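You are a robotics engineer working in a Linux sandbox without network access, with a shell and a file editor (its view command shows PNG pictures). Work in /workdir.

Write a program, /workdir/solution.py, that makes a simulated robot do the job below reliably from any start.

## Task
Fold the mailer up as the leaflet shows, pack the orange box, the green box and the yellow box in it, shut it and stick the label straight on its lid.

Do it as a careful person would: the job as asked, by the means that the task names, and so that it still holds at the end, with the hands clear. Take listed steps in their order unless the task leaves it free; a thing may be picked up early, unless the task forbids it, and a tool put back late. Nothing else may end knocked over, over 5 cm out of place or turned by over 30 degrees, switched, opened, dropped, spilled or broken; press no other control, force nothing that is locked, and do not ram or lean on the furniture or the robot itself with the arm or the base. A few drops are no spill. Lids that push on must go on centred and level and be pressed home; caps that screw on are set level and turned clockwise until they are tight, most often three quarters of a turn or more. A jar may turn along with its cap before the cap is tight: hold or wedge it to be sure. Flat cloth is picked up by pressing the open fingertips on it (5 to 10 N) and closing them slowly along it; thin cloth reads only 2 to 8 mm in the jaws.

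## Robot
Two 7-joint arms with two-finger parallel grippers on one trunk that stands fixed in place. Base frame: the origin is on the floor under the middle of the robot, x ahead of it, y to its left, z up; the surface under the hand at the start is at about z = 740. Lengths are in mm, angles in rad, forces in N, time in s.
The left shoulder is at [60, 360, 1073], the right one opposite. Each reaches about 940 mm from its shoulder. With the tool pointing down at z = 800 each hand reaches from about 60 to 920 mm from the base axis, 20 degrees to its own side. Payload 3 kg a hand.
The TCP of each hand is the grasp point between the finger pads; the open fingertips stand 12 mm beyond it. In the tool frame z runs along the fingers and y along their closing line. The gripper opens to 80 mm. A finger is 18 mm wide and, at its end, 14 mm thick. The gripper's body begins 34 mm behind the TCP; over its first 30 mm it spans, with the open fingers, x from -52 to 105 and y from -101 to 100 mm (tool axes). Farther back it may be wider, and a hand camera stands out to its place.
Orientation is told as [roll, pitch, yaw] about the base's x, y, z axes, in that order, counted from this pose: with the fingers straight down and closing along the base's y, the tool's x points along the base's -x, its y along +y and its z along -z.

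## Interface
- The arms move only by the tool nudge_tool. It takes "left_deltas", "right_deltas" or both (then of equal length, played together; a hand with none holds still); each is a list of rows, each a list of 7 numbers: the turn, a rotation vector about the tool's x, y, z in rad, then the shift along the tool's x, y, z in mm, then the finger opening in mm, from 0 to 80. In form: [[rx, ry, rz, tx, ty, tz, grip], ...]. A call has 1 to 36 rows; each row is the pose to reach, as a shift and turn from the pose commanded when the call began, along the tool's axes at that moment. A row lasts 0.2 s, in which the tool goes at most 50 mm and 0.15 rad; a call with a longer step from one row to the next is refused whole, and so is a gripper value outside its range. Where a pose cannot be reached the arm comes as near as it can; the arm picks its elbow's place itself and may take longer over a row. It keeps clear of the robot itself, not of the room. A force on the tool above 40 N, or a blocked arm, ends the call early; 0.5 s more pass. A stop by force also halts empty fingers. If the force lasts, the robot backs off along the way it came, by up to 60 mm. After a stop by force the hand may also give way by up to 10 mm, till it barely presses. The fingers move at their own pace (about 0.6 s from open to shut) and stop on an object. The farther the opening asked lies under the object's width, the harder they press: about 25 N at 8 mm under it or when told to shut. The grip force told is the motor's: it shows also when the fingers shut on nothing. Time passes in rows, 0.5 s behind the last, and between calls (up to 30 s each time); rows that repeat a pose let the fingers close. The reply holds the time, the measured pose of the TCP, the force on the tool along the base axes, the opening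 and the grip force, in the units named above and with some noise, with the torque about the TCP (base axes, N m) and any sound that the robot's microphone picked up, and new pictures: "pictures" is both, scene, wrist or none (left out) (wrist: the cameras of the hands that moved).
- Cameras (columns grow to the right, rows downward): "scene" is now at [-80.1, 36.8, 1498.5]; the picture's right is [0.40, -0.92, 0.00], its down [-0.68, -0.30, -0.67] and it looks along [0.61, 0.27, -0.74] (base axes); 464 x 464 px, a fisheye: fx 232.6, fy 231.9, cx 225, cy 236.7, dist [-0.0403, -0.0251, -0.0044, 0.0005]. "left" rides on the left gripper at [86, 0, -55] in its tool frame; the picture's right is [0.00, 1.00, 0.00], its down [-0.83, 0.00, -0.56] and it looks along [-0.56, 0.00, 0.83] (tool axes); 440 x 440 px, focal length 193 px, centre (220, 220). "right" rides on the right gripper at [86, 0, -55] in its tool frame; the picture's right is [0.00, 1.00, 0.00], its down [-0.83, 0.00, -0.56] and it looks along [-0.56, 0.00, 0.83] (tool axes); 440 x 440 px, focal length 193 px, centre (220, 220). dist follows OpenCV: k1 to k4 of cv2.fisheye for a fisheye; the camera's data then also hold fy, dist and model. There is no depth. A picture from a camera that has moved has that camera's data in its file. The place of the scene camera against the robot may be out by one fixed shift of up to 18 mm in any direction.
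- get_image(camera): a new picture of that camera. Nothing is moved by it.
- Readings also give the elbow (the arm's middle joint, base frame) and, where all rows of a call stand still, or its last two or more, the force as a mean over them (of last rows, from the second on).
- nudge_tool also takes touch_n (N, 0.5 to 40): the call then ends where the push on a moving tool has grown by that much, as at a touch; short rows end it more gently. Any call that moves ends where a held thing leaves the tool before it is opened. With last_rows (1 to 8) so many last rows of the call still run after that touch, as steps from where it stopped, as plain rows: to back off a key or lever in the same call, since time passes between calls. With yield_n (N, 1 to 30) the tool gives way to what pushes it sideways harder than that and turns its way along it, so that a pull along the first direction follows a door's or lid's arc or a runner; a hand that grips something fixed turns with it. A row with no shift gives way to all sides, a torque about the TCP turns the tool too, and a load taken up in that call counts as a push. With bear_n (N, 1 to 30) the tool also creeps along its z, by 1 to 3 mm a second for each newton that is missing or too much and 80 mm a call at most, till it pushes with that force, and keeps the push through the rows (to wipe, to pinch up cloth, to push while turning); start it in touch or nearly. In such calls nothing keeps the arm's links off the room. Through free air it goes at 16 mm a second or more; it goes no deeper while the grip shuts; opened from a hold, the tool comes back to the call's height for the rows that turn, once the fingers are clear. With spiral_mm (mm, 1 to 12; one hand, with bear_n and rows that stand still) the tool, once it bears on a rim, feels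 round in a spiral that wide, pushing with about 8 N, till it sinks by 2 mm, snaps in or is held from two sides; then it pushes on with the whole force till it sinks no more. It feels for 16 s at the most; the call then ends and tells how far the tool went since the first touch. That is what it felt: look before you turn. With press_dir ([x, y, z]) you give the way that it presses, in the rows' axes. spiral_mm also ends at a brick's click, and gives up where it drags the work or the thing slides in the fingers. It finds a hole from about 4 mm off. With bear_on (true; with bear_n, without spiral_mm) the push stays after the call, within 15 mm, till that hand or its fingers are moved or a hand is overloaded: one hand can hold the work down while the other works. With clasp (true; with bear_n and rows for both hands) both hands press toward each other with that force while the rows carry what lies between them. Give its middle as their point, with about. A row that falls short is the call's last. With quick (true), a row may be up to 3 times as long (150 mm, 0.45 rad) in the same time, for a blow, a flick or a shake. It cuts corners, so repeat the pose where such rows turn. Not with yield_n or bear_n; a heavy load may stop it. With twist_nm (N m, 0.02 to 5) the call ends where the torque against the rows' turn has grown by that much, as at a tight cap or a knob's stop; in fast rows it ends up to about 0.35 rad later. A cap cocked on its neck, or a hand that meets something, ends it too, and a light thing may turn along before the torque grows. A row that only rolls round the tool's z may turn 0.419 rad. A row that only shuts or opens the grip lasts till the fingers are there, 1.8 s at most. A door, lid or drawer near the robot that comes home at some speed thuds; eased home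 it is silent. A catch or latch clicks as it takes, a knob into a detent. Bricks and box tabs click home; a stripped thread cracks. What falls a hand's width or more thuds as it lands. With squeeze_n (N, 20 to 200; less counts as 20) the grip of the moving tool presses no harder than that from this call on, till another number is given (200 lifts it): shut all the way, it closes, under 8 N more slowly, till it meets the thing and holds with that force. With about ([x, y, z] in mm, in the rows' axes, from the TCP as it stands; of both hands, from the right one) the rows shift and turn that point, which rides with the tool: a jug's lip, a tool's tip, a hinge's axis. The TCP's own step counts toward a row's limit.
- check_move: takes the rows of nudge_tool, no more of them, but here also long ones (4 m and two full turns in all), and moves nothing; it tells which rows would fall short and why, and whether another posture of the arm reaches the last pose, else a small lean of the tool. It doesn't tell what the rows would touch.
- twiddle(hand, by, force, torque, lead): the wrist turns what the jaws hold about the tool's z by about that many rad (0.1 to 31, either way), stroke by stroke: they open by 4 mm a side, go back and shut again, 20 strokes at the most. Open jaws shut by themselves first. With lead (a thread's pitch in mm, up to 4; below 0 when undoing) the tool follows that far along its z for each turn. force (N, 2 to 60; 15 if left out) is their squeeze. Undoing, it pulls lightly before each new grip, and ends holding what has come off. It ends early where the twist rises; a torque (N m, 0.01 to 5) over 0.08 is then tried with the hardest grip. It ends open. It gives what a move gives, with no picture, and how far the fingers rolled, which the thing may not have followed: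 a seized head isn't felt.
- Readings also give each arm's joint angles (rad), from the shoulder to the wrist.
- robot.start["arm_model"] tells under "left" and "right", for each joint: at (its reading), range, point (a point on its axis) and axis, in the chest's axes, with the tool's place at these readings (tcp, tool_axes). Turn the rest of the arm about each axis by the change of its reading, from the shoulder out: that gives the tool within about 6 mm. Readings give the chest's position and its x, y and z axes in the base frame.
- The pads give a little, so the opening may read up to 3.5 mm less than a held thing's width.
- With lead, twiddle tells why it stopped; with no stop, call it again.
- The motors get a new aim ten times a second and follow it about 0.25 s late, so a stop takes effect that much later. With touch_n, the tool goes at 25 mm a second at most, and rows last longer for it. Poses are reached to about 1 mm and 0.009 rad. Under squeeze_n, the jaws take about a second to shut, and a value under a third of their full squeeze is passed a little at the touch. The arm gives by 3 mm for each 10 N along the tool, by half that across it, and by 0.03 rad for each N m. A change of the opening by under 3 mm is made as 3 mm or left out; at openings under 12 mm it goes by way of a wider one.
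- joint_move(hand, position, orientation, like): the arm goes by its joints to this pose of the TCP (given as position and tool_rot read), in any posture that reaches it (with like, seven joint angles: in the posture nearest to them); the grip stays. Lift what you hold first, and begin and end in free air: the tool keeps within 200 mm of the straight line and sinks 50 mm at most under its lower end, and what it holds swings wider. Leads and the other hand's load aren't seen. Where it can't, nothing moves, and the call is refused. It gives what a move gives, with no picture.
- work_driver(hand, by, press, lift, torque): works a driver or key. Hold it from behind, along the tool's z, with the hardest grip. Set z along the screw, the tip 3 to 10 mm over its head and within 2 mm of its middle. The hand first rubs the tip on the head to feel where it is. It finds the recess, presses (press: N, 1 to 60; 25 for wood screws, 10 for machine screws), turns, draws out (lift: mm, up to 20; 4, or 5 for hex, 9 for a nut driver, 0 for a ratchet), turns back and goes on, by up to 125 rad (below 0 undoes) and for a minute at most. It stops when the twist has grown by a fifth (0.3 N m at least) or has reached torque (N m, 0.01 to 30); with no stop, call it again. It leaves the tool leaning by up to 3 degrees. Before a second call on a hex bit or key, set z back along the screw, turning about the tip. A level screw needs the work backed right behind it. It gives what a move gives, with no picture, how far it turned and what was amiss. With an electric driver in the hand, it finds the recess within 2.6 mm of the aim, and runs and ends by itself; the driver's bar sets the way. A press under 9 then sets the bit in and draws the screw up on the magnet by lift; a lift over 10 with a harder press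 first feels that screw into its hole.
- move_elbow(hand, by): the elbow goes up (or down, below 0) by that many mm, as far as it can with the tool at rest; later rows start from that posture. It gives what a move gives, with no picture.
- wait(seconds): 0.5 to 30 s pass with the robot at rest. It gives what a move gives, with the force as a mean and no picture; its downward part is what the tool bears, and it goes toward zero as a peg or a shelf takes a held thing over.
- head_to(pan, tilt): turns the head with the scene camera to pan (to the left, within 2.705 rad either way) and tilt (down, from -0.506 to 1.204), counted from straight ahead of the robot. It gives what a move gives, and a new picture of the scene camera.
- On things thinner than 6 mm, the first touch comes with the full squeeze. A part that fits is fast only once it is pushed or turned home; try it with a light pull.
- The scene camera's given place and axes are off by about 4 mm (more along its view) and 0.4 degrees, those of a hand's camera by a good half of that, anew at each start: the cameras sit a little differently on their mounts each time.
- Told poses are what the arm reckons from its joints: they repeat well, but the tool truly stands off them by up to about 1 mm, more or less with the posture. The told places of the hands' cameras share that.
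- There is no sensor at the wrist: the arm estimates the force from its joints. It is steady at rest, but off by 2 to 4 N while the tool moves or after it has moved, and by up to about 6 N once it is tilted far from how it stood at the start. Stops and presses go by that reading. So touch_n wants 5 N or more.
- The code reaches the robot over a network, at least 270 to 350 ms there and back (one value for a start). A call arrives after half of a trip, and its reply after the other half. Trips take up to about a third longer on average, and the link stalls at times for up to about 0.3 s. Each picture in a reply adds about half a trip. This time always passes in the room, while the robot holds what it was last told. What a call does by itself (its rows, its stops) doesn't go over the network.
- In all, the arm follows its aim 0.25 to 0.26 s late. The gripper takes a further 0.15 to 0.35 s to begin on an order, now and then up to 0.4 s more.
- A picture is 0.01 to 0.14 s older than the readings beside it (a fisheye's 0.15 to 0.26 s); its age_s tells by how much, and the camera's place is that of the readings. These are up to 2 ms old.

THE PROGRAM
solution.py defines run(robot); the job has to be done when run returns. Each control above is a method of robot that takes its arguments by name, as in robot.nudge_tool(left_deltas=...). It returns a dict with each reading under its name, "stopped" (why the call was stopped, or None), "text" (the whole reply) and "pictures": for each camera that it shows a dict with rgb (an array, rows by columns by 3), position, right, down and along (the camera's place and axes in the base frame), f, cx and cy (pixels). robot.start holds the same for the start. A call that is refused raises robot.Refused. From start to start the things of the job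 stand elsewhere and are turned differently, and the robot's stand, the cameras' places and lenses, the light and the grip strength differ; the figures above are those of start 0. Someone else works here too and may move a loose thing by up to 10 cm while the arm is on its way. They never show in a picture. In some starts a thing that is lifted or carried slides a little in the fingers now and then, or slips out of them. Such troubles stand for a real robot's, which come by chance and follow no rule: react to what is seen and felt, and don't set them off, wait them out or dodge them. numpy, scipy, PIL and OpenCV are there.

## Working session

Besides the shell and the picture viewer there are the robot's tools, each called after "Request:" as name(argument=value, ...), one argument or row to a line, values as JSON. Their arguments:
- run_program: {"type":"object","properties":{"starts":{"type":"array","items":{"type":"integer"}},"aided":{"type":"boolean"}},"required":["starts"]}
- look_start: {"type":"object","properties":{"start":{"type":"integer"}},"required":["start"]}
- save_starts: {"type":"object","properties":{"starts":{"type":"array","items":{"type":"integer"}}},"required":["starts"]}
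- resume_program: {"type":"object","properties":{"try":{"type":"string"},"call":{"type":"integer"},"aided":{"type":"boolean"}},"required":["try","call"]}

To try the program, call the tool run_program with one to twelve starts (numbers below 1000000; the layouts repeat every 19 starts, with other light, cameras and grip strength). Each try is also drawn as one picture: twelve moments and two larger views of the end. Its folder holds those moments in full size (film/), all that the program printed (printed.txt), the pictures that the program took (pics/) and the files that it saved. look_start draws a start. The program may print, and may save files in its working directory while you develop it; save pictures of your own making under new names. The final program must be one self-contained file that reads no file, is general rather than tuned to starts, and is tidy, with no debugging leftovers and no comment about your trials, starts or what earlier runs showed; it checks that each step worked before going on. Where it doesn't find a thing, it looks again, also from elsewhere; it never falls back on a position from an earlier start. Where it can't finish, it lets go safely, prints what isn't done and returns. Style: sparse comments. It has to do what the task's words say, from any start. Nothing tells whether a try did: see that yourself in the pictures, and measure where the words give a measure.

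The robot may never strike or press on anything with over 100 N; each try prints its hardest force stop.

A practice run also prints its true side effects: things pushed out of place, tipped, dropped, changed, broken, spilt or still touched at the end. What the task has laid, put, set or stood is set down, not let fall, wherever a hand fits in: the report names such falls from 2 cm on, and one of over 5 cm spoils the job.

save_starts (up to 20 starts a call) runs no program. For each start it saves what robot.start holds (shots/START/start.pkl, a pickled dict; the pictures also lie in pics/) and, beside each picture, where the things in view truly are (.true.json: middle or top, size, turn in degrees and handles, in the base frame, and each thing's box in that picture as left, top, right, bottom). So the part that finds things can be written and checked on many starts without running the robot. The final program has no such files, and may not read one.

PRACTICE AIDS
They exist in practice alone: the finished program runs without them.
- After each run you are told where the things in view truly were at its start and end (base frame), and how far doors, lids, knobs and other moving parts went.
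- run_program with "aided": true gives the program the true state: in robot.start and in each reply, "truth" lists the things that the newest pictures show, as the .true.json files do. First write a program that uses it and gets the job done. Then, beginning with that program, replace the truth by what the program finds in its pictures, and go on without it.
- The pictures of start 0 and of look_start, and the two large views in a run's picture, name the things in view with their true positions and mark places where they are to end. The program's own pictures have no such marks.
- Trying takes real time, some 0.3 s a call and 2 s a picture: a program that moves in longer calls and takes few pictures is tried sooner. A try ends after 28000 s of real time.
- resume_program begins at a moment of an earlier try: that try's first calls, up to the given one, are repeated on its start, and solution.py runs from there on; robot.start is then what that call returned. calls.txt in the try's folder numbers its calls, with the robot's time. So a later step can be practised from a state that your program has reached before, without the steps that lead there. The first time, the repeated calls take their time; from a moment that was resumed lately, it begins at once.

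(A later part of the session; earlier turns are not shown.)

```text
truly, at the start (base frame, mm): mailer middle [455.0, -37.0, 741.0], turned -91.0 degrees; orange box middle [673.0, -384.0, 756.0], turned 88.0 degrees; mailer inside top [459.0, -37.0, 743.0], turned -91.0 degrees; green box middle [590.0, -376.0, 756.0], turned 81.0 degrees; yellow box middle [506.0, -368.0, 756.0], turned 87.0 degrees; label middle [618.0, 248.0, 815.0], turned -61.0 degrees; mailer left outer wall middle [457.0, 98.0, 741.0], turned to 0.0 degrees (shut 90.0, open 0.0); mailer left back ear middle [554.0, 84.0, 741.0], turned to 0.0 degrees (shut 90.0, open 0.0); mailer left wall top middle [458.0, 138.0, 741.0], turned to 0.0 degrees (shut 90.0, open 0.0); mailer back wall middle [553.0, -39.0, 741.0], turned to -0.0 degrees (shut 90.0, open 0.0); mailer left front ear middle [360.0, 87.0, 741.0], turned to -0.0 degrees (shut 90.0, open 0.0); mailer left inner wall middle [458.0, 177.0, 741.0], turned to 0.0 degrees (shut 90.0, open 0.0); mailer front wall middle [357.0, -36.0, 741.0], turned to 0.0 degrees (shut 90.0, open 0.0); mailer left lid wing middle [651.0, 74.0, 741.0], turned to 0.0 degrees (shut 90.0, open 0.0); service kit board middle [589.0, -376.0, 744.0], turned 85.0 degrees; mailer lid middle [650.0, -40.0, 741.0], turned to -0.0 degrees (shut 90.0, open 0.0)
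truly, at the end (base frame, mm): label middle [477.0, -61.0, 814.0], turned -91.0 degrees; label feeder middle [641.0, 260.0, 777.0], turned -61.0 degrees; service kit board middle [589.0, -379.0, 744.0], turned 86.0 degrees; mailer right wall top middle [478.0, -156.0, 814.0], turned to 94.6 degrees (shut 90.0, open 0.0); mailer left wall top middle [478.0, 34.0, 814.0], turned to 92.0 degrees (shut 90.0, open 0.0); mailer right outer wall middle [478.0, -160.0, 778.0], turned to 89.7 degrees (shut 90.0, open 0.0); mailer left outer wall middle [478.0, 37.0, 778.0], turned to 89.6 degrees (shut 90.0, open 0.0); mailer left lid wing middle [480.0, 26.0, 785.0], turned to 89.9 degrees (shut 90.0, open 0.0); mailer right inner wall middle [478.0, -153.0, 778.0], turned to 84.8 degrees (shut 90.0, open 0.0); mailer lid middle [479.0, -61.0, 812.0], turned to 91.5 degrees (shut 90.0, open 0.0); mailer back wall middle [539.0, -61.0, 778.0], turned to 90.7 degrees (shut 90.0, open 0.0); mailer front wall middle [416.0, -61.0, 778.0], turned to 89.4 degrees (shut 90.0, open 0.0)
truly, parts that move: mailer left outer wall turns from 90 (shut) to 0 (open) degrees: 0 at the start, -0.1 to 90.4 on the way, 89.6 at the end; mailer left back ear turns from 90 (shut) to 0 (open) degrees: 0 at the start, -19.4 to 151.7 on the way, 89.5 at the end; mailer left wall top turns from 90 (shut) to 0 (open) degrees: 0 at the start, -1 to 94.9 on the way, 92 at the end; mailer back wall turns from 90 (shut) to 0 (open) degrees: -0 at the start, -0 to 144.5 on the way, 90.7 at the end; mailer left front ear turns from 90 (shut) to 0 (open) degrees: -0 at the start, -40.3 to 152.9 on the way, 89.6 at the end; mailer left inner wall turns from 90 (shut) to 0 (open) degrees: 0 at the start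, -0.1 to 132 on the way, 87.5 at the end; mailer front wall turns from 90 (shut) to 0 (open) degrees: 0 at the start, 0 to 151.4 on the way, 89.4 at the end; mailer left lid wing turns from 90 (shut) to 0 (open) degrees: 0 at the start, -1.5 to 154.6 on the way, 89.9 at the end
The mailer is folded, packed, shut and labelled.

start 155: the program ran to its end; ended at 1072 s after 306 calls; force stops 0; side effects: none; picture: runs/136_start155/film.png
truly, at the start (base frame, mm): mailer middle [415.0, 44.0, 741.0], turned -103.0 degrees; orange box middle [535.0, -328.0, 756.0], turned 80.0 degrees; mailer inside top [419.0, 43.0, 743.0], turned -103.0 degrees; green box middle [453.0, -309.0, 756.0], turned 73.0 degrees; yellow box middle [371.0, -290.0, 756.0], turned 79.0 degrees; label middle [548.0, 419.0, 815.0], turned -97.0 degrees; mailer left back ear middle [537.0, 142.0, 741.0], turned to 0.0 degrees (shut 90.0, open 0.0); service kit board middle [452.0, -309.0, 744.0], turned 77.0 degrees; mailer left lid wing middle [631.0, 112.0, 741.0], turned to 0.0 degrees (shut 90.0, open 0.0); mailer left wall top middle [455.0, 214.0, 741.0], turned to 0.0 degrees (shut 90.0, open 0.0); mailer left inner wall middle [463.0, 252.0, 741.0], turned to 0.0 degrees (shut 90.0, open 0.0); mailer left outer wall middle [446.0, 175.0, 741.0], turned to 0.0 degrees (shut 90.0, open 0.0); mailer right lid wing middle [579.0, -111.0, 741.0], turned to 0.0 degrees (shut 90.0, open 0.0); label feeder middle [574.0, 416.0, 777.0], turned -97.0 degrees; mailer right back ear middle [482.0, -97.0, 741.0], turned to 0.0 degrees (shut 90.0, open 0.0); mailer back wall middle [511.0, 22.0, 741.0], turned to -0.0 degrees (shut 90.0, open 0.0)
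truly, at the end (base frame, mm): label middle [471.0, 53.0, 814.0], turned -91.0 degrees; label feeder middle [574.0, 416.0, 777.0], turned -97.0 degrees; service kit board middle [452.0, -309.0, 744.0], turned 77.0 degrees; mailer left wall top middle [471.0, 150.0, 814.0], turned to 91.9 degrees (shut 90.0, open 0.0); mailer right wall top middle [470.0, -41.0, 815.0], turned to 88.3 degrees (shut 90.0, open 0.0); mailer left outer wall middle [471.0, 153.0, 778.0], turned to 89.6 degrees (shut 90.0, open 0.0); mailer right outer wall middle [470.0, -44.0, 778.0], turned to 89.6 degrees (shut 90.0, open 0.0); mailer left lid wing middle [472.0, 142.0, 785.0], turned to 90.1 degrees (shut 90.0, open 0.0); mailer left inner wall middle [471.0, 146.0, 778.0], turned to 87.6 degrees (shut 90.0, open 0.0); mailer right inner wall middle [470.0, -37.0, 779.0], turned to 91.1 degrees (shut 90.0, open 0.0); mailer lid middle [471.0, 55.0, 812.0], turned to 91.5 degrees (shut 90.0, open 0.0); mailer back wall middle [531.0, 54.0, 778.0], turned to 90.7 degrees (shut 90.0, open 0.0); mailer front wall middle [408.0, 55.0, 778.0], turned to 89.4 degrees (shut 90.0, open 0.0)
truly, parts that move: mailer left back ear turns from 90 (shut) to 0 (open) degrees: 0 at the start, -18.9 to 145.8 on the way, 89.6 at the end; mailer left lid wing turns from 90 (shut) to 0 (open) degrees: 0 at the start, -1.4 to 154.6 on the way, 90.1 at the end; mailer left wall top turns from 90 (shut) to 0 (open) degrees: 0 at the start, -0.9 to 94.9 on the way, 91.9 at the end; mailer left inner wall turns from 90 (shut) to 0 (open) degrees: 0 at the start, 0 to 132.7 on the way, 87.6 at the end; mailer left outer wall turns from 90 (shut) to 0 (open) degrees: 0 at the start, -1.4 to 90.4 on the way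, 89.6 at the end; mailer right lid wing turns from 90 (shut) to 0 (open) degrees: 0 at the start, -2.7 to 155 on the way, 90.3 at the end; mailer right back ear turns from 90 (shut) to 0 (open) degrees: 0 at the start, -19.3 to 146.4 on the way, 89.6 at the end; mailer back wall turns from 90 (shut) to 0 (open) degrees: -0 at the start, -0 to 144.2 on the way, 90.7 at the end
The mailer is folded, packed, shut and labelled.

start 156: the program ran to its end; ended at 1047 s after 298 calls; force stops 0; side effects: none; picture: runs/136_start156/film.png
truly, at the start (base frame, mm): mailer middle [518.0, 72.0, 741.0], turned -101.0 degrees; orange box middle [513.0, -297.0, 756.0], turned -102.0 degrees; mailer inside top [522.0, 71.0, 743.0], turned -101.0 degrees; green box middle [594.0, -318.0, 756.0], turned -109.0 degrees; yellow box middle [676.0, -340.0, 756.0], turned -103.0 degrees; label middle [610.0, 390.0, 815.0], turned -115.0 degrees; service kit board middle [595.0, -319.0, 744.0], turned -105.0 degrees; mailer right inner wall middle [476.0, -138.0, 741.0], turned to 0.0 degrees (shut 90.0, open 0.0); mailer right wall top middle [483.0, -100.0, 741.0], turned to 0.0 degrees (shut 90.0, open 0.0); mailer left back ear middle [637.0, 173.0, 741.0], turned to 0.0 degrees (shut 90.0, open 0.0); mailer left outer wall middle [545.0, 204.0, 741.0], turned to 0.0 degrees (shut 90.0, open 0.0); mailer left wall top middle [553.0, 243.0, 741.0], turned to 0.0 degrees (shut 90.0, open 0.0); mailer left inner wall middle [561.0, 282.0, 741.0], turned to 0.0 degrees (shut 90.0, open 0.0); label feeder middle [634.0, 379.0, 777.0], turned -115.0 degrees; mailer right outer wall middle [491.0, -61.0, 741.0], turned to 0.0 degrees (shut 90.0, open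 0.0); mailer right back ear middle [588.0, -68.0, 741.0], turned to 0.0 degrees (shut 90.0, open 0.0)
truly, at the end (base frame, mm): label middle [446.0, 32.0, 814.0], turned -91.0 degrees; mailer left wall top middle [444.0, 128.0, 815.0], turned to 83.1 degrees (shut 90.0, open 0.0); mailer left lid wing middle [446.0, 120.0, 785.0], turned to 89.4 degrees (shut 90.0, open 0.0); mailer left outer wall middle [444.0, 132.0, 778.0], turned to 89.7 degrees (shut 90.0, open 0.0); mailer left inner wall middle [444.0, 125.0, 779.0], turned to 96.3 degrees (shut 90.0, open 0.0); mailer lid middle [444.0, 33.0, 812.0], turned to 91.5 degrees (shut 90.0, open 0.0); mailer back wall middle [505.0, 33.0, 778.0], turned to 90.7 degrees (shut 90.0, open 0.0); service kit board middle [595.0, -319.0, 744.0], turned -105.0 degrees; mailer front wall middle [382.0, 34.0, 778.0], turned to 89.4 degrees (shut 90.0, open 0.0); label feeder middle [634.0, 379.0, 777.0], turned -115.0 degrees; mailer right wall top middle [443.0, -62.0, 815.0], turned to 86.8 degrees (shut 90.0, open 0.0); mailer right outer wall middle [443.0, -65.0, 778.0], turned to 89.6 degrees (shut 90.0, open 0.0); mailer right inner wall middle [443.0, -58.0, 779.0], turned to 92.6 degrees (shut 90.0, open 0.0)
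truly, parts that move: mailer right inner wall turns from 90 (shut) to 0 (open) degrees: 0 at the start, 0 to 136 on the way, 92.6 at the end; mailer right wall top turns from 90 (shut) to 0 (open) degrees: 0 at the start, -1 to 88 on the way, 86.8 at the end; mailer left back ear turns from 90 (shut) to 0 (open) degrees: 0 at the start, -19 to 146.9 on the way, 89.6 at the end; mailer left outer wall turns from 90 (shut) to 0 (open) degrees: 0 at the start, -0.3 to 90.4 on the way, 89.7 at the end; mailer left wall top turns from 90 (shut) to 0 (open) degrees: 0 at the start, -0.9 to 86 on the way, 83.1 at the end; mailer left inner wall turns from 90 (shut) to 0 (open) degrees: 0 at the start, 0 to 133.7 on the way, 96.3 at the end; mailer right outer wall turns from 90 (shut) to 0 (open) degrees: 0 at the start, -1.6 to 90.4 on the way, 89.6 at the end; mailer right back ear turns from 90 (shut) to 0 (open) degrees: 0 at the start, -19.6 to 149.3 on the way, 89.6 at the end
The mailer is folded, packed, shut and labelled.

start 157: the program ran to its end; ended at 1072 s after 314 calls; force stops 1, the hardest at 40 N; side effects: none; picture: runs/136_start157/film.png
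truly, at the start (base frame, mm): mailer middle [454.0, 56.0, 741.0], turned -129.0 degrees; orange box middle [655.0, -366.0, 756.0], turned 61.0 degrees; mailer inside top [458.0, 54.0, 743.0], turned -129.0 degrees; green box middle [584.0, -322.0, 756.0], turned 54.0 degrees; yellow box middle [512.0, -278.0, 756.0], turned 60.0 degrees; label middle [552.0, 417.0, 815.0], turned -109.0 degrees; mailer left inner wall middle [589.0, 222.0, 741.0], turned to 0.0 degrees (shut 90.0, open 0.0); mailer left wall top middle [565.0, 192.0, 741.0], turned to 0.0 degrees (shut 90.0, open 0.0); mailer left outer wall middle [540.0, 161.0, 741.0], turned to 0.0 degrees (shut 90.0, open 0.0); label feeder middle [577.0, 409.0, 777.0], turned -109.0 degrees; mailer right lid wing middle [533.0, -155.0, 741.0], turned to 0.0 degrees (shut 90.0, open 0.0); mailer left front ear middle [457.0, 212.0, 741.0], turned to -0.0 degrees (shut 90.0, open 0.0); service kit board middle [583.0, -322.0, 744.0], turned 58.0 degrees; mailer left back ear middle [607.0, 90.0, 741.0], turned to 0.0 degrees (shut 90.0, open 0.0); mailer right back ear middle [452.0, -100.0, 741.0], turned to 0.0 degrees (shut 90.0, open 0.0); mailer right inner wall middle [320.0, -110.0, 741.0], turned to 0.0 degrees (shut 90.0, open 0.0)
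truly, at the end (base frame, mm): label middle [477.0, 108.0, 814.0], turned -90.0 degrees; label feeder middle [577.0, 409.0, 777.0], turned -109.0 degrees; service kit board middle [583.0, -322.0, 744.0], turned 58.0 degrees; mailer left wall top middle [477.0, 203.0, 814.0], turned to 93.0 degrees (shut 90.0, open 0.0); mailer right wall top middle [476.0, 13.0, 815.0], turned to 79.3 degrees (shut 90.0, open 0.0); mailer left outer wall middle [477.0, 206.0, 778.0], turned to 89.6 degrees (shut 90.0, open 0.0); mailer right outer wall middle [476.0, 9.0, 778.0], turned to 89.7 degrees (shut 90.0, open 0.0); mailer left lid wing middle [479.0, 195.0, 785.0], turned to 90.2 degrees (shut 90.0, open 0.0); mailer left inner wall middle [477.0, 199.0, 778.0], turned to 86.4 degrees (shut 90.0, open 0.0); mailer right inner wall middle [476.0, 16.0, 780.0], turned to 100.0 degrees (shut 90.0, open 0.0); mailer lid middle [477.0, 108.0, 812.0], turned to 91.5 degrees (shut 90.0, open 0.0); mailer back wall middle [537.0, 107.0, 778.0], turned to 90.7 degrees (shut 90.0, open 0.0); mailer front wall middle [415.0, 108.0, 778.0], turned to 89.4 degrees (shut 90.0, open 0.0)
truly, parts that move: mailer left inner wall turns from 90 (shut) to 0 (open) degrees: 0 at the start, 0 to 132.6 on the way, 86.4 at the end; mailer left wall top turns from 90 (shut) to 0 (open) degrees: 0 at the start, -1 to 94.9 on the way, 93 at the end; mailer left outer wall turns from 90 (shut) to 0 (open) degrees: 0 at the start, -0.7 to 90.4 on the way, 89.6 at the end; mailer right lid wing turns from 90 (shut) to 0 (open) degrees: 0 at the start, -3.1 to 153.1 on the way, 89.2 at the end; mailer left front ear turns from 90 (shut) to 0 (open) degrees: -0 at the start, -53.4 to 151.4 on the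 way, 89.6 at the end; mailer left back ear turns from 90 (shut) to 0 (open) degrees: 0 at the start, -19 to 145 on the way, 89.6 at the end; mailer right back ear turns from 90 (shut) to 0 (open) degrees: 0 at the start, -19.6 to 149.7 on the way, 89.6 at the end; mailer right inner wall turns from 90 (shut) to 0 (open) degrees: 0 at the start, 0 to 131.2 on the way, 100 at the end
The mailer is folded, packed, shut and labelled.

start 158: the program ran to its end; ended at 1050 s after 295 calls; force stops 0; side effects: none; picture: runs/136_start158/film.png
truly, at the start (base frame, mm): mailer middle [523.0, 58.0, 741.0], turned -118.0 degrees; orange box middle [451.0, -262.0, 756.0], turned -98.0 degrees; mailer inside top [527.0, 57.0, 743.0], turned -118.0 degrees; green box middle [533.0, -278.0, 756.0], turned -105.0 degrees; yellow box middle [616.0, -293.0, 756.0], turned -99.0 degrees; label middle [588.0, 479.0, 815.0], turned -79.0 degrees; service kit board middle [534.0, -278.0, 744.0], turned -101.0 degrees; mailer right lid wing middle [643.0, -133.0, 741.0], turned to 0.0 degrees (shut 90.0, open 0.0); mailer right back ear middle [552.0, -95.0, 741.0], turned to 0.0 degrees (shut 90.0, open 0.0); mailer right inner wall middle [424.0, -131.0, 741.0], turned to 0.0 degrees (shut 90.0, open 0.0); mailer right wall top middle [442.0, -97.0, 741.0], turned to 0.0 degrees (shut 90.0, open 0.0); mailer right outer wall middle [461.0, -61.0, 741.0], turned to 0.0 degrees (shut 90.0, open 0.0); mailer left inner wall middle [622.0, 248.0, 741.0], turned to 0.0 degrees (shut 90.0, open 0.0); mailer left wall top middle [604.0, 213.0, 741.0], turned to 0.0 degrees (shut 90.0, open 0.0); mailer lid middle [695.0, -32.0, 741.0], turned to -0.0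 degrees (shut 90.0, open 0.0); mailer back wall middle [610.0, 13.0, 741.0], turned to -0.0 degrees (shut 90.0, open 0.0)
truly, at the end (base frame, mm): label middle [447.0, 106.0, 815.0], turned -90.0 degrees; label feeder middle [613.0, 484.0, 777.0], turned -79.0 degrees; service kit board middle [534.0, -278.0, 744.0], turned -101.0 degrees; mailer left wall top middle [451.0, 202.0, 814.0], turned to 92.9 degrees (shut 90.0, open 0.0); mailer right wall top middle [450.0, 12.0, 815.0], turned to 81.4 degrees (shut 90.0, open 0.0); mailer left outer wall middle [451.0, 205.0, 778.0], turned to 89.6 degrees (shut 90.0, open 0.0); mailer right outer wall middle [450.0, 8.0, 778.0], turned to 89.7 degrees (shut 90.0, open 0.0); mailer left lid wing middle [453.0, 193.0, 785.0], turned to 90.9 degrees (shut 90.0, open 0.0); mailer right inner wall middle [450.0, 15.0, 780.0], turned to 97.9 degrees (shut 90.0, open 0.0); mailer left inner wall middle [451.0, 198.0, 778.0], turned to 86.6 degrees (shut 90.0, open 0.0); mailer lid middle [451.0, 107.0, 812.0], turned to 91.5 degrees (shut 90.0, open 0.0); mailer back wall middle [512.0, 106.0, 778.0], turned to 90.7 degrees (shut 90.0, open 0.0); mailer front wall middle [389.0, 107.0, 778.0], turned to 89.4 degrees (shut 90.0, open 0.0)
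truly, parts that move: mailer right lid wing turns from 90 (shut) to 0 (open) degrees: 0 at the start, -2.6 to 157.5 on the way, 89.9 at the end; mailer right back ear turns from 90 (shut) to 0 (open) degrees: 0 at the start, -19 to 146.5 on the way, 89.6 at the end; mailer right inner wall turns from 90 (shut) to 0 (open) degrees: 0 at the start, 0 to 132.7 on the way, 97.9 at the end; mailer right wall top turns from 90 (shut) to 0 (open) degrees: 0 at the start, -1 to 82.7 on the way, 81.4 at the end; mailer right outer wall turns from 90 (shut) to 0 (open) degrees: 0 at the start, -2.5 to 90.5 on the way, 89.7 at the end; mailer left inner wall turns from 90 (shut) to 0 (open) degrees: 0 at the start, 0 to 133.8 on the way, 86.6 at the end; mailer left wall top turns from 90 (shut) to 0 (open) degrees: 0 at the start, -1 to 94.5 on the way, 92.9 at the end; mailer lid turns from 90 (shut) to 0 (open) degrees: -0 at the start, -2.7 to 91.5 on the way, 91.5 at the end
The mailer is folded, packed, shut and labelled.

start 159: the program ran to its end; ended at 1065 s after 305 calls; force stops 0; side effects: none; picture: runs/136_start159/film.png
truly, at the start (base frame, mm): mailer middle [571.0, -93.0, 741.0], turned -115.0 degrees; orange box middle [587.0, -420.0, 756.0], turned -79.0 degrees; mailer inside top [574.0, -95.0, 743.0], turned -115.0 degrees; green box middle [670.0, -408.0, 756.0], turned -86.0 degrees; yellow box middle [753.0, -395.0, 756.0], turned -80.0 degrees; label middle [662.0, 282.0, 815.0], turned -86.0 degrees; mailer left front ear middle [536.0, 59.0, 741.0], turned to -0.0 degrees (shut 90.0, open 0.0); mailer front wall middle [482.0, -51.0, 741.0], turned to 0.0 degrees (shut 90.0, open 0.0); mailer left outer wall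 middle [629.0, 28.0, 741.0], turned to 0.0 degrees (shut 90.0, open 0.0); mailer left wall top middle [646.0, 64.0, 741.0], turned to 0.0 degrees (shut 90.0, open 0.0); mailer left inner wall middle [663.0, 100.0, 741.0], turned to 0.0 degrees (shut 90.0, open 0.0); mailer right inner wall middle [479.0, -287.0, 741.0], turned to 0.0 degrees (shut 90.0, open 0.0); mailer right wall top middle [495.0, -251.0, 741.0], turned to 0.0 degrees (shut 90.0, open 0.0); mailer right outer wall middle [513.0, -215.0, 741.0], turned to 0.0 degrees (shut 90.0, open 0.0); mailer right front ear middle [431.0, -163.0, 741.0], turned to -0.0 degrees (shut 90.0, open 0.0); mailer left back ear middle [711.0, -24.0, 741.0], turned to 0.0 degrees (shut 90.0, open 0.0)
truly, at the end (base frame, mm): label middle [484.0, -71.0, 814.0], turned -88.0 degrees; label feeder middle [688.0, 284.0, 777.0], turned -86.0 degrees; service kit board middle [671.0, -408.0, 744.0], turned -82.0 degrees; mailer left wall top middle [485.0, 24.0, 815.0], turned to 85.7 degrees (shut 90.0, open 0.0); mailer right wall top middle [488.0, -167.0, 815.0], turned to 80.1 degrees (shut 90.0, open 0.0); mailer left outer wall middle [485.0, 27.0, 778.0], turned to 89.6 degrees (shut 90.0, open 0.0); mailer right outer wall middle [488.0, -170.0, 778.0], turned to 89.7 degrees (shut 90.0, open 0.0); mailer left lid wing middle [487.0, 16.0, 785.0], turned to 89.8 degrees (shut 90.0, open 0.0); mailer right inner wall middle [488.0, -163.0, 780.0], turned to 99.2 degrees (shut 90.0, open 0.0); mailer lid middle [487.0, -71.0, 812.0], turned to 91.5 degrees (shut 90.0, open 0.0); mailer back wall middle [548.0, -71.0, 778.0], turned to 90.7 degrees (shut 90.0, open 0.0); mailer front wall middle [425.0, -72.0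, 778.0], turned to 89.4 degrees (shut 90.0, open 0.0)
truly, parts that move: mailer left front ear turns from 90 (shut) to 0 (open) degrees: -0 at the start, -39.9 to 144.2 on the way, 89.6 at the end; mailer front wall turns from 90 (shut) to 0 (open) degrees: 0 at the start, 0 to 151.3 on the way, 89.4 at the end; mailer left outer wall turns from 90 (shut) to 0 (open) degrees: 0 at the start, -0.7 to 90.4 on the way, 89.6 at the end; mailer left wall top turns from 90 (shut) to 0 (open) degrees: 0 at the start, -1.2 to 87.9 on the way, 85.7 at the end; mailer left inner wall turns from 90 (shut) to 0 (open) degrees: 0 at the start, 0 to 133.5 on the way, 93.7 at the end; mailer right inner wall turns from 90 (shut) to 0 (open) degrees: 0 at the start, 0 to 132.6 on the way, 99.2 at the end; mailer right wall top turns from 90 (shut) to 0 (open) degrees: 0 at the start, -0.9 to 81.1 on the way, 80.1 at the end; mailer right outer wall turns from 90 (shut) to 0 (open) degrees: 0 at the start, -1.2 to 90.4 on the way, 89.7 at the end
The mailer is folded, packed, shut and labelled.
```

```bash
cd /workdir && cat endm.py && python3 endm.py 136 && ls runs/136_start148 && cat runs/136_start*/printed.txt
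```

```text
"""endm.py RUN : per try, the packed mailer (last overview before shutting) and the end, from the left hand camera"""
import sys,glob,cv2,numpy as np
tiles=[]
for d in sorted(glob.glob(f'runs/{sys.argv[1]}_*')):
    sc=sorted(glob.glob(d+'/pics/*_scene.png'),key=lambda f:int(f.split('/')[-1].split('_')[0]))
    def score(f):
        im=cv2.imread(f.replace('scene','right')); 
        return im
    # last right-only picture marks the last pack
    allp=sorted({int(f.split('/')[-1].split('_')[0]) for f in glob.glob(d+'/pics/*.png')})
    ro=[n for n in allp if not glob.glob(d+'/pics/%03d_scene.png'%n) and glob.glob(d+'/pics/%03d_right.png'%n) and not glob.glob(d+'/pics/%03d_left.png'%n)]
    pk=[f for f in sc if int(f.split('/')[-1].split('_')[0])>ro[-1]][0]
    a=cv2.imread(pk)[200:340,150:300]; b=cv2.imread(sc[-1])[200:340,150:300]
    t=cv2.resize(np.hstack([a,b]),None,fx=1.45,fy=1.45,interpolation=cv2.INTER_CUBIC)
    cv2.putText(t,d.split('start')[1],(3,16),0,0.6,(0,0,255),2); tiles.append(t)
while len(tiles)%3: tiles.append(tiles[0]*0)
cv2.imwrite('v/endm.png',np.vstack([np.hstack(tiles[i:i+3]) for i in range(0,len(tiles),3)]))
calls.txt
film
film.png
pics
printed.txt
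solution.py
The mailer is folded, packed, shut and labelled.
The mailer is folded, packed, shut and labelled.
The mailer is folded, packed, shut and labelled.
The mailer is folded, packed, shut and labelled.
The mailer is folded, packed, shut and labelled.
The mailer is folded, packed, shut and labelled.
The mailer is folded, packed, shut and labelled.
The mailer is folded, packed, shut and labelled.
The mailer is folded, packed, shut and labelled.
The mailer is folded, packed, shut and labelled.
The mailer is folded, packed, shut and labelled.
The mailer is folded, packed, shut and labelled.
```

View /workdir/v/endm.png

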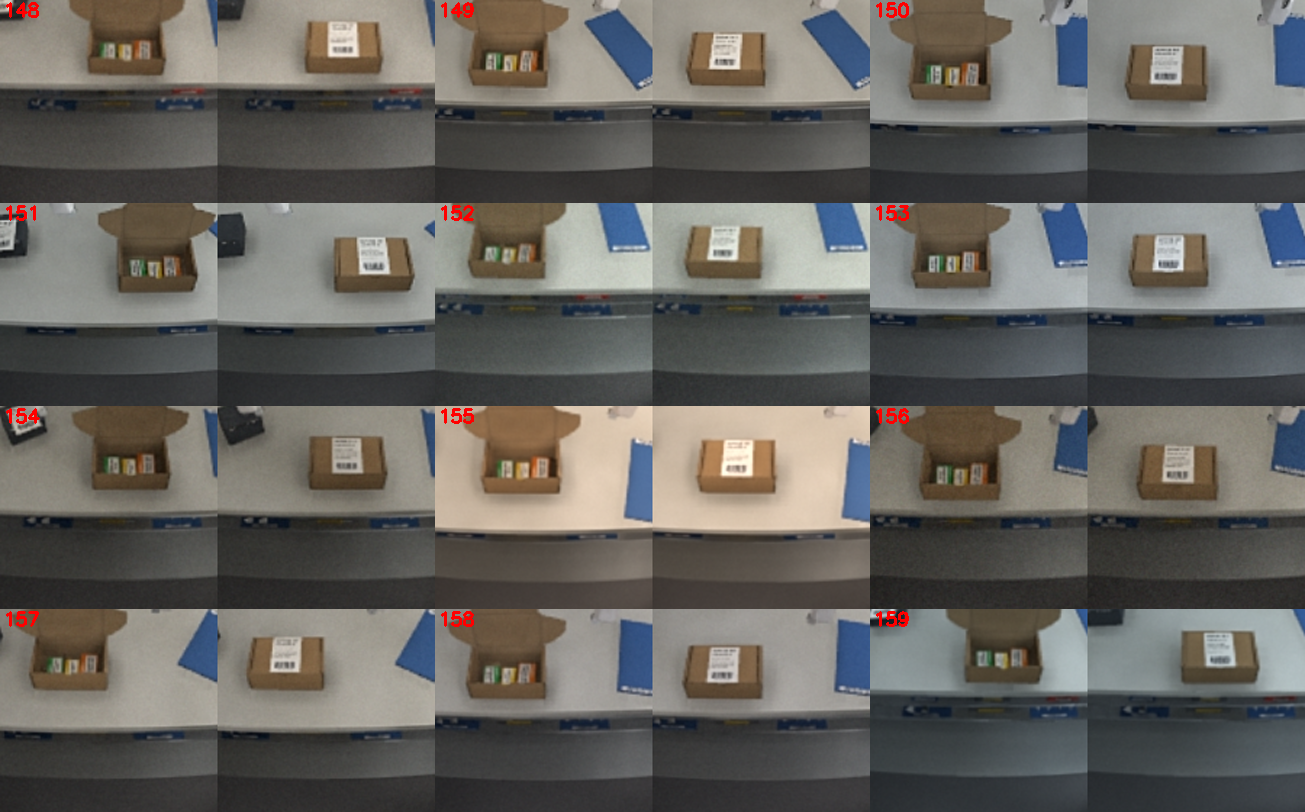

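View /workdir/runs/136_start158/film.png

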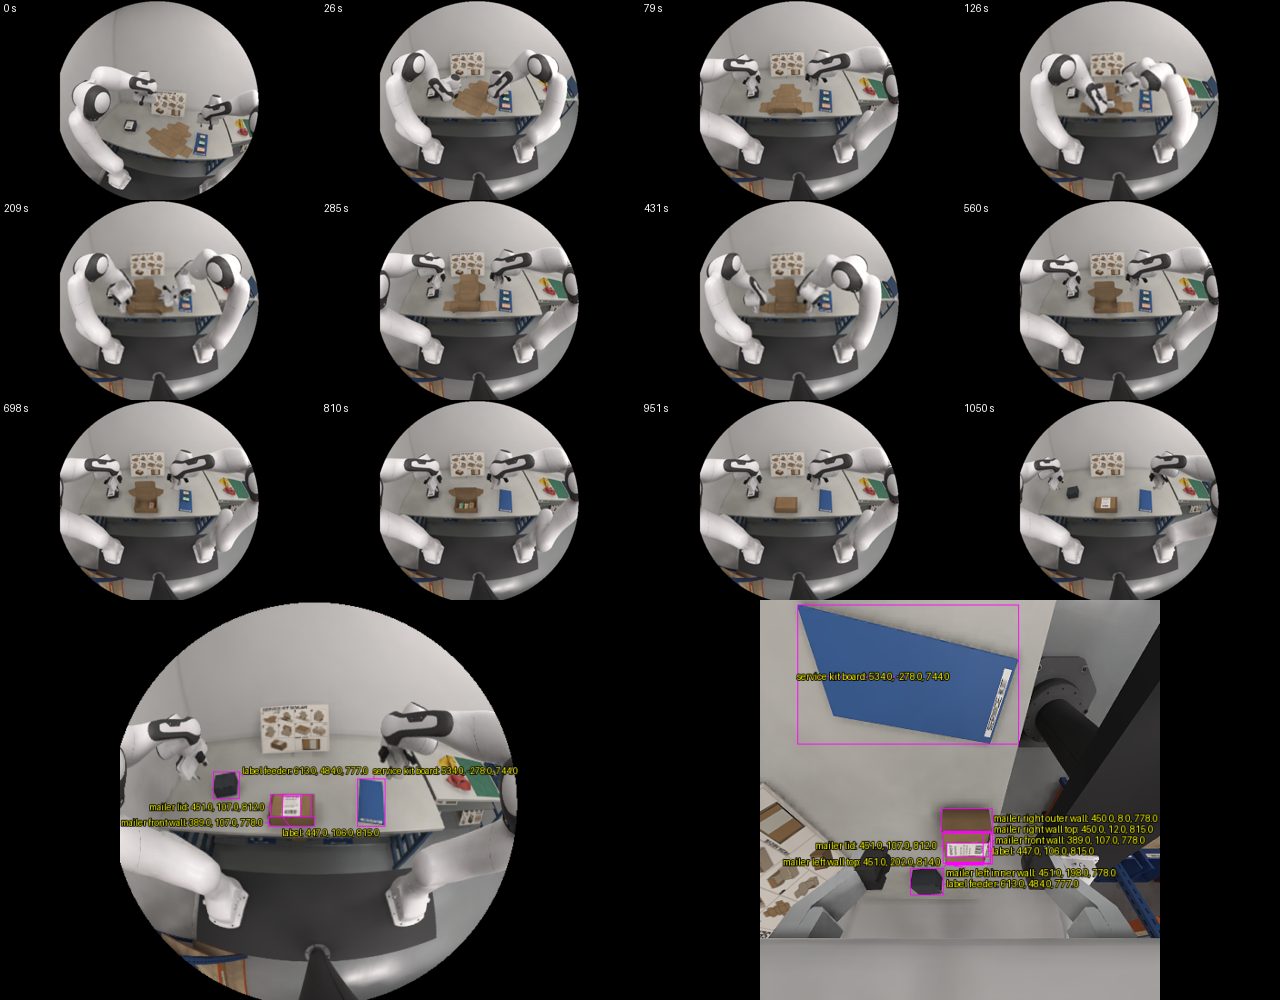

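```bash
cd /workdir && sed -n 420,860p solution.py
```

```text
def stands(box):
    return box['size'][2] > 16


def vivid(view, name):
    """A box's colour where it is too bright to be card in shadow."""
    return view.maps[name] * (view.rgb.max(2) > 0.4 * view.camera.grey)


def fit_box(view, size, guess, board, span):
    """How well a box of this size can explain the view's map of it, and in which pose."""
    length, width, height = size
    faces = [patch(-length / 2, length / 2, -width / 2, width / 2, z, 3) for z in range(height, 8, -12)]
    pose = match([view], [('box', 1, np.vstack(faces))], (guess['x'], guess['y']), [span] * 2, range(0, 180, 6), 3)[0]
    if (abs(local((pose['x'], pose['y'], 0), board)[:2]) < (65, 140)).all():
        pose['z'] += 8
    pose = fit([view], 'box', lambda state: [box_body(state)], dict(pose, size=size), dict(x=10, y=10, yaw=10), (10, 8, 5, 3, 2))
    return overlap([view], 'box', [box_body(pose)]), pose


def find_box(view, name, guess, board, span=(140, 140)):
    """A box in a close view, within a span of a guess; its size tells whether it lies flat or stands on an edge."""
    length, width = BOXES[name]
    stances = (length, width, 16), (16, width, length), (16, length, width)
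    first, last = COLOURS[name][:2]
    tint = view.tinted(first - 8, last + 8, 0.2, 9)
    near = view.cover([place(block((-span[0], span[0]), (-span[1], span[1]), (0, 24)), guess)]) * view.clear
    count, parts = cv2.connectedComponents(np.uint8(cv2.dilate(tint * near, np.ones((3, 3)))))
    sizes = np.bincount(parts.ravel(), (vivid(view, name) * near).ravel(), count)
    for part in np.argsort(-sizes)[:min(3, (sizes > 40).sum())]:
        view.maps['box'] = np.zeros_like(tint)
        paint(view.maps['box'], np.argwhere((parts == part) & (tint > 0))[:, ::-1] + 0.5, 1)
        fits = [fit_box(view, size, guess, board, max(span)) for size in stances]
        score, pose = max(fits, key=lambda result: result[0])
        if score > 0.55:
            return pose


def packed(views, name, mailer):
    inside = place(block((-58, 58), (-90, 90), (3, 20)), mailer)
    return sum((vivid(view, name) * view.cover([inside]) * view.clear).sum() for view in views) > 20


# ---- The arms ----
# A waypoint is the TCP's place, the tool's axes and the opening of the jaws.

def hand(camera=180, lean=0, tilt=0):
    """Tool axes: fingers down and the camera toward one heading, then the wrist tilted toward another."""
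    return turn(heading(lean + 90), tilt) @ turn(UP, camera - 180) @ DOWN


def at(axes, point, grip=0, spot=(0, 0, 12)):
    """The waypoint that puts a spot of the tool, by default between the fingertips, on a point."""
    return np.array(point, float) - axes @ spot, axes, grip


def tcp(axes, point, grip=0):
    return at(axes, point, grip, (0, 0, 0))


def fingertips(grip):
    return block((-9, 9), (-grip / 2 - 14, -grip / 2, grip / 2, grip / 2 + 14), [12])


def against(axes, point, grip=0, normal=UP, blend=0.2):
    """The waypoint at which the foremost corners of the fingertips touch a surface at a point."""
    corners = fingertips(grip) @ axes.T
    depth = -corners @ normal
    middle = np.average(corners, 0, np.exp((depth - depth.max()) / blend))
    return np.array(point, float) - middle + normal * (depth.max() + middle @ normal), axes, grip


def placed(waypoint, pose):
    point, axes, grip = waypoint
    return place(point, pose), turn(UP, pose['yaw']) @ axes, grip


def shifted(waypoint, by):
    return waypoint[0] + by, *waypoint[1:]


def lean_and_spin(axes):
    """Tool axes as three numbers that blend without winding the wrist the long way round."""
    axis = np.cross(-UP, axes[:, 2])
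    size = np.linalg.norm(axis)
    lean = axis * np.arctan2(size, -axes[2, 2]) / max(size, 1e-12)
    spun = Rotation.from_rotvec(-lean).as_matrix() @ axes @ DOWN
    return np.array([lean[0], lean[1], np.arctan2(spun[1, 0], spun[0, 0])])


def blend(start, end, share):
    a, b, spin = lean_and_spin(start[1]) * (1 - share) + lean_and_spin(end[1]) * share
    axes = Rotation.from_rotvec([a, b, 0]).as_matrix() @ turn(UP, np.degrees(spin)) @ DOWN
    return start[0] + (end[0] - start[0]) * share, axes, end[2]


class Arms:
    """Moves the hands through waypoints of the base frame and keeps track of what they are told."""

    def __init__(self, robot):
        self.robot, self.reply, self.clicked, self.busy = robot, robot.start, False, 1
        self.aim = {side: (*self.pose(side), min(self.width(side), 80.0)) for side in HANDS}

    def pose(self, side):
        point, angles = (self.reply[HANDS[side] + key] for key in ('_position', '_tool_rot'))
        return np.array(point, float), Rotation.from_euler('xyz', angles).as_matrix() @ DOWN

    def width(self, side):
        return self.reply[HANDS[side] + '_width']

    def squeeze(self, side):
        return self.reply[HANDS[side] + '_grip_force']

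    def force(self, side):
        return np.array(self.reply[HANDS[side] + '_ft_force'])

    def joints(self, side):
        return [float(angle) for angle in self.reply[HANDS[side] + '_joint angles']]

    def settle(self, sides=HANDS):
        """Takes the measured poses as the commanded ones, which they are in free air and after a stop."""
        for side in sides:
            self.aim[side] = (*self.pose(side), self.aim[side][2])

    def rows(self, paths, step, swing):
        rows, last = [], {side: self.aim[side] for side in paths}
        for i in range(max(map(len, paths.values()))):
            goal = {side: path[min(i, len(path) - 1)] for side, path in paths.items()}
            count = 1 + int(max(max(np.linalg.norm(goal[side][0] - last[side][0]) / step,
                                    np.linalg.norm(lean_and_spin(goal[side][1]) - lean_and_spin(last[side][1])) / swing)
                                for side in paths) - 0.001)
            rows += [{side: blend(last[side], goal[side], (j + 1) / count) for side in paths} for j in range(count)]
            last = goal
        return rows

    def move(self, paths, step=45, swing=0.13, carrying=False, pictures=None):
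        """Follows a path with one hand or both, by at most step mm and swing rad in a row.

        Unless a load is carried it goes on after one jolt, and after card has slid in the jaws.
        """
        rows, self.busy, jolts = self.rows(paths, step, swing), min(paths), 0
        while rows:
            batch, rows = rows[:36], rows[36:]
            options = {'pictures': pictures} if pictures and not rows else {}
            for side in paths:
                origin, axes, _ = self.aim[side]
                options[HANDS[side] + '_deltas'] = [
                    [*Rotation.from_matrix(axes.T @ row[side][1]).as_rotvec().tolist(),
                     *((row[side][0] - origin) @ axes).tolist(), float(row[side][2])] for row in batch]
            try:
                self.reply = self.robot.nudge_tool(**options)
            except self.robot.Refused as refusal:
                raise Trouble(str(refusal))
            self.aim.update(batch[-1])
            self.clicked |= 'click' in self.reply['text']
            wanted = dict(self.aim)
            stop = self.reply['stopped'] or 'out of reach' in self.reply['text'] and 'a pose is out of reach'
            if stop:
                self.settle()
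                jolted = 'the force on the tool' in stop
                jolts += jolted
                if carrying or jolts > 1 or not (jolted or 'left the tool' in stop):
                    raise Trouble(stop)
                # A stop also takes the push off a holding hand.
                idle = {side: [blend(self.aim[side], wanted[side], 1 - 0.15 * jolted)] for side in HANDS if side not in paths}
                if idle:
                    self.move(idle, step=2)
                gaps = [sum(np.linalg.norm(row[side][0] - self.aim[side][0]) for side in paths) for row in batch]
                rows = batch[np.argmin(gaps):] + rows
        return self.reply

    def unwind(self, side):
        """Brings an elbow that has swung aside back up; the hand needs plenty of room."""
        name, joints = HANDS[side], self.joints(side)
        like = [joints[0] + joints[2], 0, 0, joints[3], 0, joints[5], joints[6]]
        try:
            self.reply = self.robot.joint_move(hand=name, position=self.reply[name + '_position'],
                                               orientation=self.reply[name + '_tool_rot'], like=like)
        except self.robot.Refused:
            return
        self.settle([side])

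    def wait(self, seconds):
        self.reply = self.robot.wait(seconds=seconds)


# ---- The job ----

def flipped(room):
    return [(x0, x1, -y1, -y0, lowest) for x0, x1, y0, y1, lowest in room]


# What a step needs free round the mailer: rectangles (x0, x1, y0, y1) and how low it reaches in them.
FLAPS = [(-63, 63, -249, 249, 0)]
BLANK = FLAPS + [(-135, 250, -152, 152, 0), (250, 322, -85, 85, 0)]
EARS = FLAPS + [(-95, 85, -152, 152, 0), (-95, 110, -152, 152, 30)]
HOLDING = [(-14, 14, 240, 312, 30), (-102, 102, 170, 245, 30)]
LEANING = HOLDING + [(-14, 14, 275, 314, 14)]
CLASPING = [(187, 228, 150, 185, 0), (105, 310, 125, 238, 30)]
LIFTING = [(95, 300, -212, -100, 14), (172, 222, -295, -100, 3), (50, 310, -345, -90, 30), (170, 235, -390, -345, 30)]
SWEEPING = [(-145, 122, 110, 200, 6), (-145, 72, 200, 292, 6), (-225, 157, 152, 282, 30), (-205, 105, 282, 305, 30),
            (-145, 50, 305, 342, 30)]
ROLLING = [(-22, 22, 245, 280, 0), (-102, 102, 225, 298, 30), (-30, 15, 298, 380, 30)]
PINNING = [(-65, 65, 0, 102, 0), (-145, 65, 100, 225, 30), (-75, -10, 225, 298, 30)]
ROOM = {'front': BLANK,
        'wing': BLANK + CLASPING + flipped(CLASPING),
        'back': BLANK + LEANING + LIFTING,
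        'right ears': EARS + HOLDING + flipped(SWEEPING),
        'left ears': EARS + flipped(HOLDING) + SWEEPING,
        'left wall': FLAPS + flipped(LEANING) + ROLLING,
        'right wall': [(-63, 63, -249, 225, 0)] + flipped(ROLLING),
        'pack': [(-100, 160, -170, 105, 0)],
        'lid': PINNING + flipped(PINNING)}
SKIM = 1.0
# A holding hand tilted no more than this keeps its camera above the boxes.
STEEP = 11
SHUT = {'lid': (90, 0), 'back': (90, 0), 'tuck': (89, 0)}
PEELING = patch(-195, -35, -112, 20, -70)
# Each box: its place in the mailer, the hand's sideways tilt there, and the grip's distance from its middle and slant.
SLOTS = {'orange': ((-17, -41, 39.5), 16, 25, 10), 'green': ((-14, 43, 37), -16, 18, 10), 'yellow': ((-12, 1, 43.5), 0, 16, 22)}


def clearance(room, pose, obstacles, offsets=np.zeros((1, 3))):
    """The least gap between rectangles round a pose and the obstacles as high as they, for each shift of the pose."""
    points = local(obstacles - offsets[:, None], dict(pose, z=TABLE))
    least = np.full(len(offsets), 1000.0)
    for x0, x1, y0, y1, lowest in room:
        dx = np.maximum(x0 - points[..., 0], points[..., 0] - x1)
        dy = np.maximum(y0 - points[..., 1], points[..., 1] - y1)
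        gaps = np.where((dx > 0) & (dy > 0), np.hypot(dx, dy), np.maximum(dx, dy))
        least = np.minimum(least, np.where(points[..., 2] > lowest - 3, gaps, 1000).min(1))
    return least


def distance(a, b):
    """How far two poses lie apart, a degree counting as 2 mm; half turns do not count."""
    return np.hypot(a['x'] - b['x'], a['y'] - b['y']) + 2 * abs((a['yaw'] - b['yaw'] + 90) % 180 - 90)


def slide(start, goal):
    """Poses at small steps from one to another."""
    count = int(max(np.hypot(goal['x'] - start['x'], goal['y'] - start['y']) / 8, abs(goal['yaw'] - start['yaw']) / 2)) + 1
    return [{key: start[key] + (goal[key] - start[key]) * (i + 1) / count for key in goal} for i in range(count)]


def at_rim(side, x, crease, length, angle, bite):
    """The fingertip at the rim of a flap that has risen by an angle about a crease at that y."""
    axes = hand(90 * side, 90 * side, np.interp(angle, [8, 50], [0, 20]))
    radius = length - bite
    y, z = crease + radius * cos(angle) + 1.5 * sin(angle), 1.5 + radius * sin(angle) - 1.5 * cos(angle)
    return at(axes, (x, side * y, z), 0, (-9, 0, 12))


def on_wall(side, x, outer, fold, radius):
    """A point on the outside of an inner wall, for an angle of the outer wall and of the fold between them."""
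    inner = outer + fold
    y = 98.5 + 73 * cos(outer) + 6.8 * cos(outer + fold / 4) + radius * cos(inner) + 1.5 * sin(inner)
    z = 1.5 + 73 * sin(outer) + 6.8 * sin(outer + fold / 4) + radius * sin(inner) - 1.5 * cos(inner)
    return np.array([x, side * y, z])


def behind_lid(angle, out=0):
    """The right fingertips on the lid's outside, just beyond the back wall, which has risen by an angle."""
    # Columns: the angle, then the hand's lean, tilt and roll, which keep it off the wing, and the height on the lid.
    stations = np.array([(18, -80, 60, 0, 118), (30, -70, 66, 10, 110), (45, -62, 72, 20, 102), (60, -60, 72, 20, 100),
                         (105, -60, 72, 20, 95), (125, -58, 62, 10, 88), (150, -58, 55, 0, 85)])
    _, lean, tilt, roll, radius = (np.interp(angle, stations[:, 0], column) for column in stations.T)
    axes, normal = hand(lean + 180 + roll, lean, tilt), np.array([sin(angle), 0, -cos(angle)])
    point = np.array([61.5 + radius * cos(angle), -77 - out, 1.5 + radius * sin(angle)]) + 1.5 * normal
    return against(axes, point, 0, normal, 3)


def handy(yaw):
    """Of a heading and its opposite, the one that suits the right wrist."""
    return (yaw + 40) % 180 - 40


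def at_box(name, up, grip):
    """The jaws across one end of a box, in its frame."""
    _, _, back, slant = SLOTS[name]
    return at(hand(180, 180, slant), (-back, 0, 7 + up), grip)


def hanging(view, name, point, axes):
    """Whether a box has swung down between the pads of a tool at this pose."""
    held, slanted, _ = at_box(name, 0, 0)
    pad = np.array([0, 0, 7])
    body = (box_body(dict(x=0, y=0, z=0, yaw=0, size=(*BOXES[name], 16))) - held) @ slanted - pad
    level, swung = (view.cover([(body @ turn((0, 1, 0), angle).T + pad) @ axes.T + point]) for angle in (0, 60))
    beyond = swung * (1 - cv2.dilate(level, np.ones((13, 13)))) * view.clear
    return (beyond * vivid(view, name)).sum() > 0.15 * beyond.sum()


def knee(lid):
    """The crease of the tuck flap for an angle of the lid."""
    return np.array([62.2 - 119.5 * sin(lid), 0, 74.5 + 119.5 * cos(lid)])


def nip(point, grip=0, tilt=45, lift=0):
    """One corner of the pads at a point, the hand reaching along x; lift shifts it toward the upper jaw."""
    across = np.array([cos(tilt), 0, sin(tilt)])
    return at(turn(across, 40) @ hand(90, 180, tilt), point + lift * across, grip, (-9, 0, 12))


class Job:
    def __init__(self, robot):
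        self.robot, self.arms = robot, Arms(robot)
        self.cameras = {name: Camera(name, picture) for name, picture in robot.start['pictures'].items()}
        self.mailer = dict(dict.fromkeys(list(PANELS)[1:], 0.0), x=500.0, y=0.0, z=TABLE, yaw=0.0)
        self.table = self.board = self.label = None
        self.views = []
        self.boxes = {}

    # -- Moving --

    def both(self, paths, frame=None, **options):
        paths = {side: [placed(waypoint, frame or self.mailer) for waypoint in path] for side, path in paths.items()}
        return self.arms.move(paths, **options)

    def go(self, side, *path, **options):
        return self.both({side: path}, **options)

    def fly(self, paths, **options):
        """A move that ends in free air."""
        reply = self.both(paths, **options)
        self.arms.settle(paths)
        return reply

    def here(self, side, frame=None):
        point, axes, grip = self.arms.aim[side]
        frame = frame or self.mailer
        return local(point, frame), turn(UP, -frame['yaw']) @ axes, grip

    def lifted(self, side, height, frame=None):
        waypoint = self.here(side, frame)
        return shifted(waypoint, max(0, height - waypoint[0][2]) * UP)

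    def aside(self, side):
        return [tcp(hand(90 * side, 90 * side, 12), (20, 370 * side, 280), 80)]

    def press(self, side, axes, point, grip, depth, start):
        """Comes down on a point from a waypoint above it and pushes with about 2.5 N for each mm of depth."""
        self.fly({side: [start, against(axes, point + 25 * UP, grip), against(axes, point + 4 * UP, grip)]})
        self.go(side, against(axes, point - 0.7 * depth * UP, grip), step=1.6)
        more = np.clip((26 - self.arms.force(side)[2]) / 3, 0, 0.3 * depth)
        self.go(side, against(axes, point - (0.7 * depth + more) * UP, grip), step=1.6)

    def hold_flap(self, side, tilt=21):
        axes = hand(90 * side, 90 * side, tilt)
        self.press(side, axes, np.array([0, 190 * side, 3]), 80, 10, tcp(axes, (0, 230 * side, 150), 80))

    def hold_wall(self):
        axes = hand(180, 90, 40)
        self.press(1, axes, np.array([-10, 110.5, 67]), 0, 10, against(axes, (-10, 180, 150)))

    def pin(self, side):
        """Holds the mailer down with a hand that lies low, out of the lid's way."""
        axes = hand(-90 * side, 90 * side, 75)
        self.press(side, axes, np.array([-43, 95.5 * side, 76.5]), 0, 9, against(axes, (-43, 170 * side, 150)))

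    def let_go(self, side):
        """Takes a holding hand up and outward."""
        waypoint = self.here(side)
        self.fly({side: [shifted(waypoint, (0, 3 * side, 70)), shifted(waypoint, (0, 80 * side, 130))]})

    def skim(self, waypoints):
        """Lowers fingertips till they all but touch the table."""
        self.fly({side: [shifted(waypoint, 12 * UP), shifted(waypoint, 4 * UP)] for side, waypoint in waypoints.items()})
        self.both({side: [waypoint] for side, waypoint in waypoints.items()}, step=1)
        if any(self.arms.pose(side)[0][2] - self.arms.aim[side][0][2] > 1.7 for side in waypoints):
            raise Trouble('a finger came down on something')

    def withdraw(self):
        """Lets go of whatever the hands touch and draws them out along their fingers, the holding hand last."""
        for side in (self.arms.busy, -self.arms.busy):
            self.arms.settle()
            point, axes, grip = self.here(side)
            if self.arms.width(side) > grip + 1.5:
                grip = min(80, self.arms.width(side) + 14)
            out = point - 90 * axes[:, 2] + 8 * UP
            if point[2] < 255:
                try:
                    self.go(side, *[(point, axes, grip)] * 3, (out, axes, grip), step=10)
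                except Trouble:
                    continue

    # -- Looking --

    def seen(self, reply):
        return [View(self.cameras[name], picture, reply.get(name + '_width')) for name, picture in reply['pictures'].items()]

    def peek(self, paths, pictures='wrist', **options):
        return self.seen(self.fly({side: [*path, path[-1]] for side, path in paths.items()}, pictures=pictures, **options))

    def overview(self, camera=90, tilt=12, x=20, y=204, z=264):
        frame = dict(self.mailer, yaw=0.0)
        paths = {side: [self.lifted(side, 200, frame), tcp(hand(camera * side, 90 * side, tilt), (x, y * side, z), 80)]
                 for side in HANDS}
        self.views = self.peek(paths, 'both', frame=frame)
        for side in HANDS:
            if abs(self.arms.joints(side)[2]) > 0.8:
                self.fly({side: self.aside(side)})
                self.arms.unwind(side)
        return self.views

    def look(self, expected=()):
        """Finds the mailer again, and the angles of the creases that were to move."""
        guess, moved = {**self.mailer, **dict(expected)}, list(expected)
        for viewpoint in ({}, dict(x=-50, y=250, z=330), dict(x=70, y=250, z=330)):
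            views = self.overview(**viewpoint)
            found = find_mailer(views, guess, moved) or find_mailer(views, guess, moved, (250, 350))
            if found:
                self.mailer = found
                return
            moved = list(PANELS)[1:]
        raise Trouble('the mailer cannot be made out')

    def survey(self):
        """Finds everything; the flat blank, seen from three sides, also shows how the cameras sit."""
        self.robot.head_to(pan=0.0, tilt=0.9)
        self.look()
        views = self.views + self.overview(180, 0, 30, 180, 230) + self.overview(-125, 0, 60, 200, 240)
        self.mailer = fit(views, 'warm', mailer_bodies, self.mailer, dict(x=20, y=20, yaw=5), (6, 4, 3, 2, 2, 1.5), True)
        for viewpoint in (dict(x=-40, y=330, z=330), dict(x=120, y=330, z=330), None):
            self.table = self.table or find_table(views, self.mailer)
            if self.table:
                self.board = self.board or find_board(views, self.table)
                self.label = self.label or find_feeder(views, self.table)
            if self.board and self.label:
                self.boxes = {name: None for name in BOXES}
                return
            if viewpoint:
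                views = views + self.overview(180, 0, **viewpoint)
        raise Trouble('the table edge, the board or the label cannot be found')

    # -- Room to work --

    def obstacles(self):
        things = [place(ring(65, 140, 8), self.board), place(ring(60, 59, 0) + (26, 0, 0), self.label),
                  place(ring(57, 38), self.label)]
```

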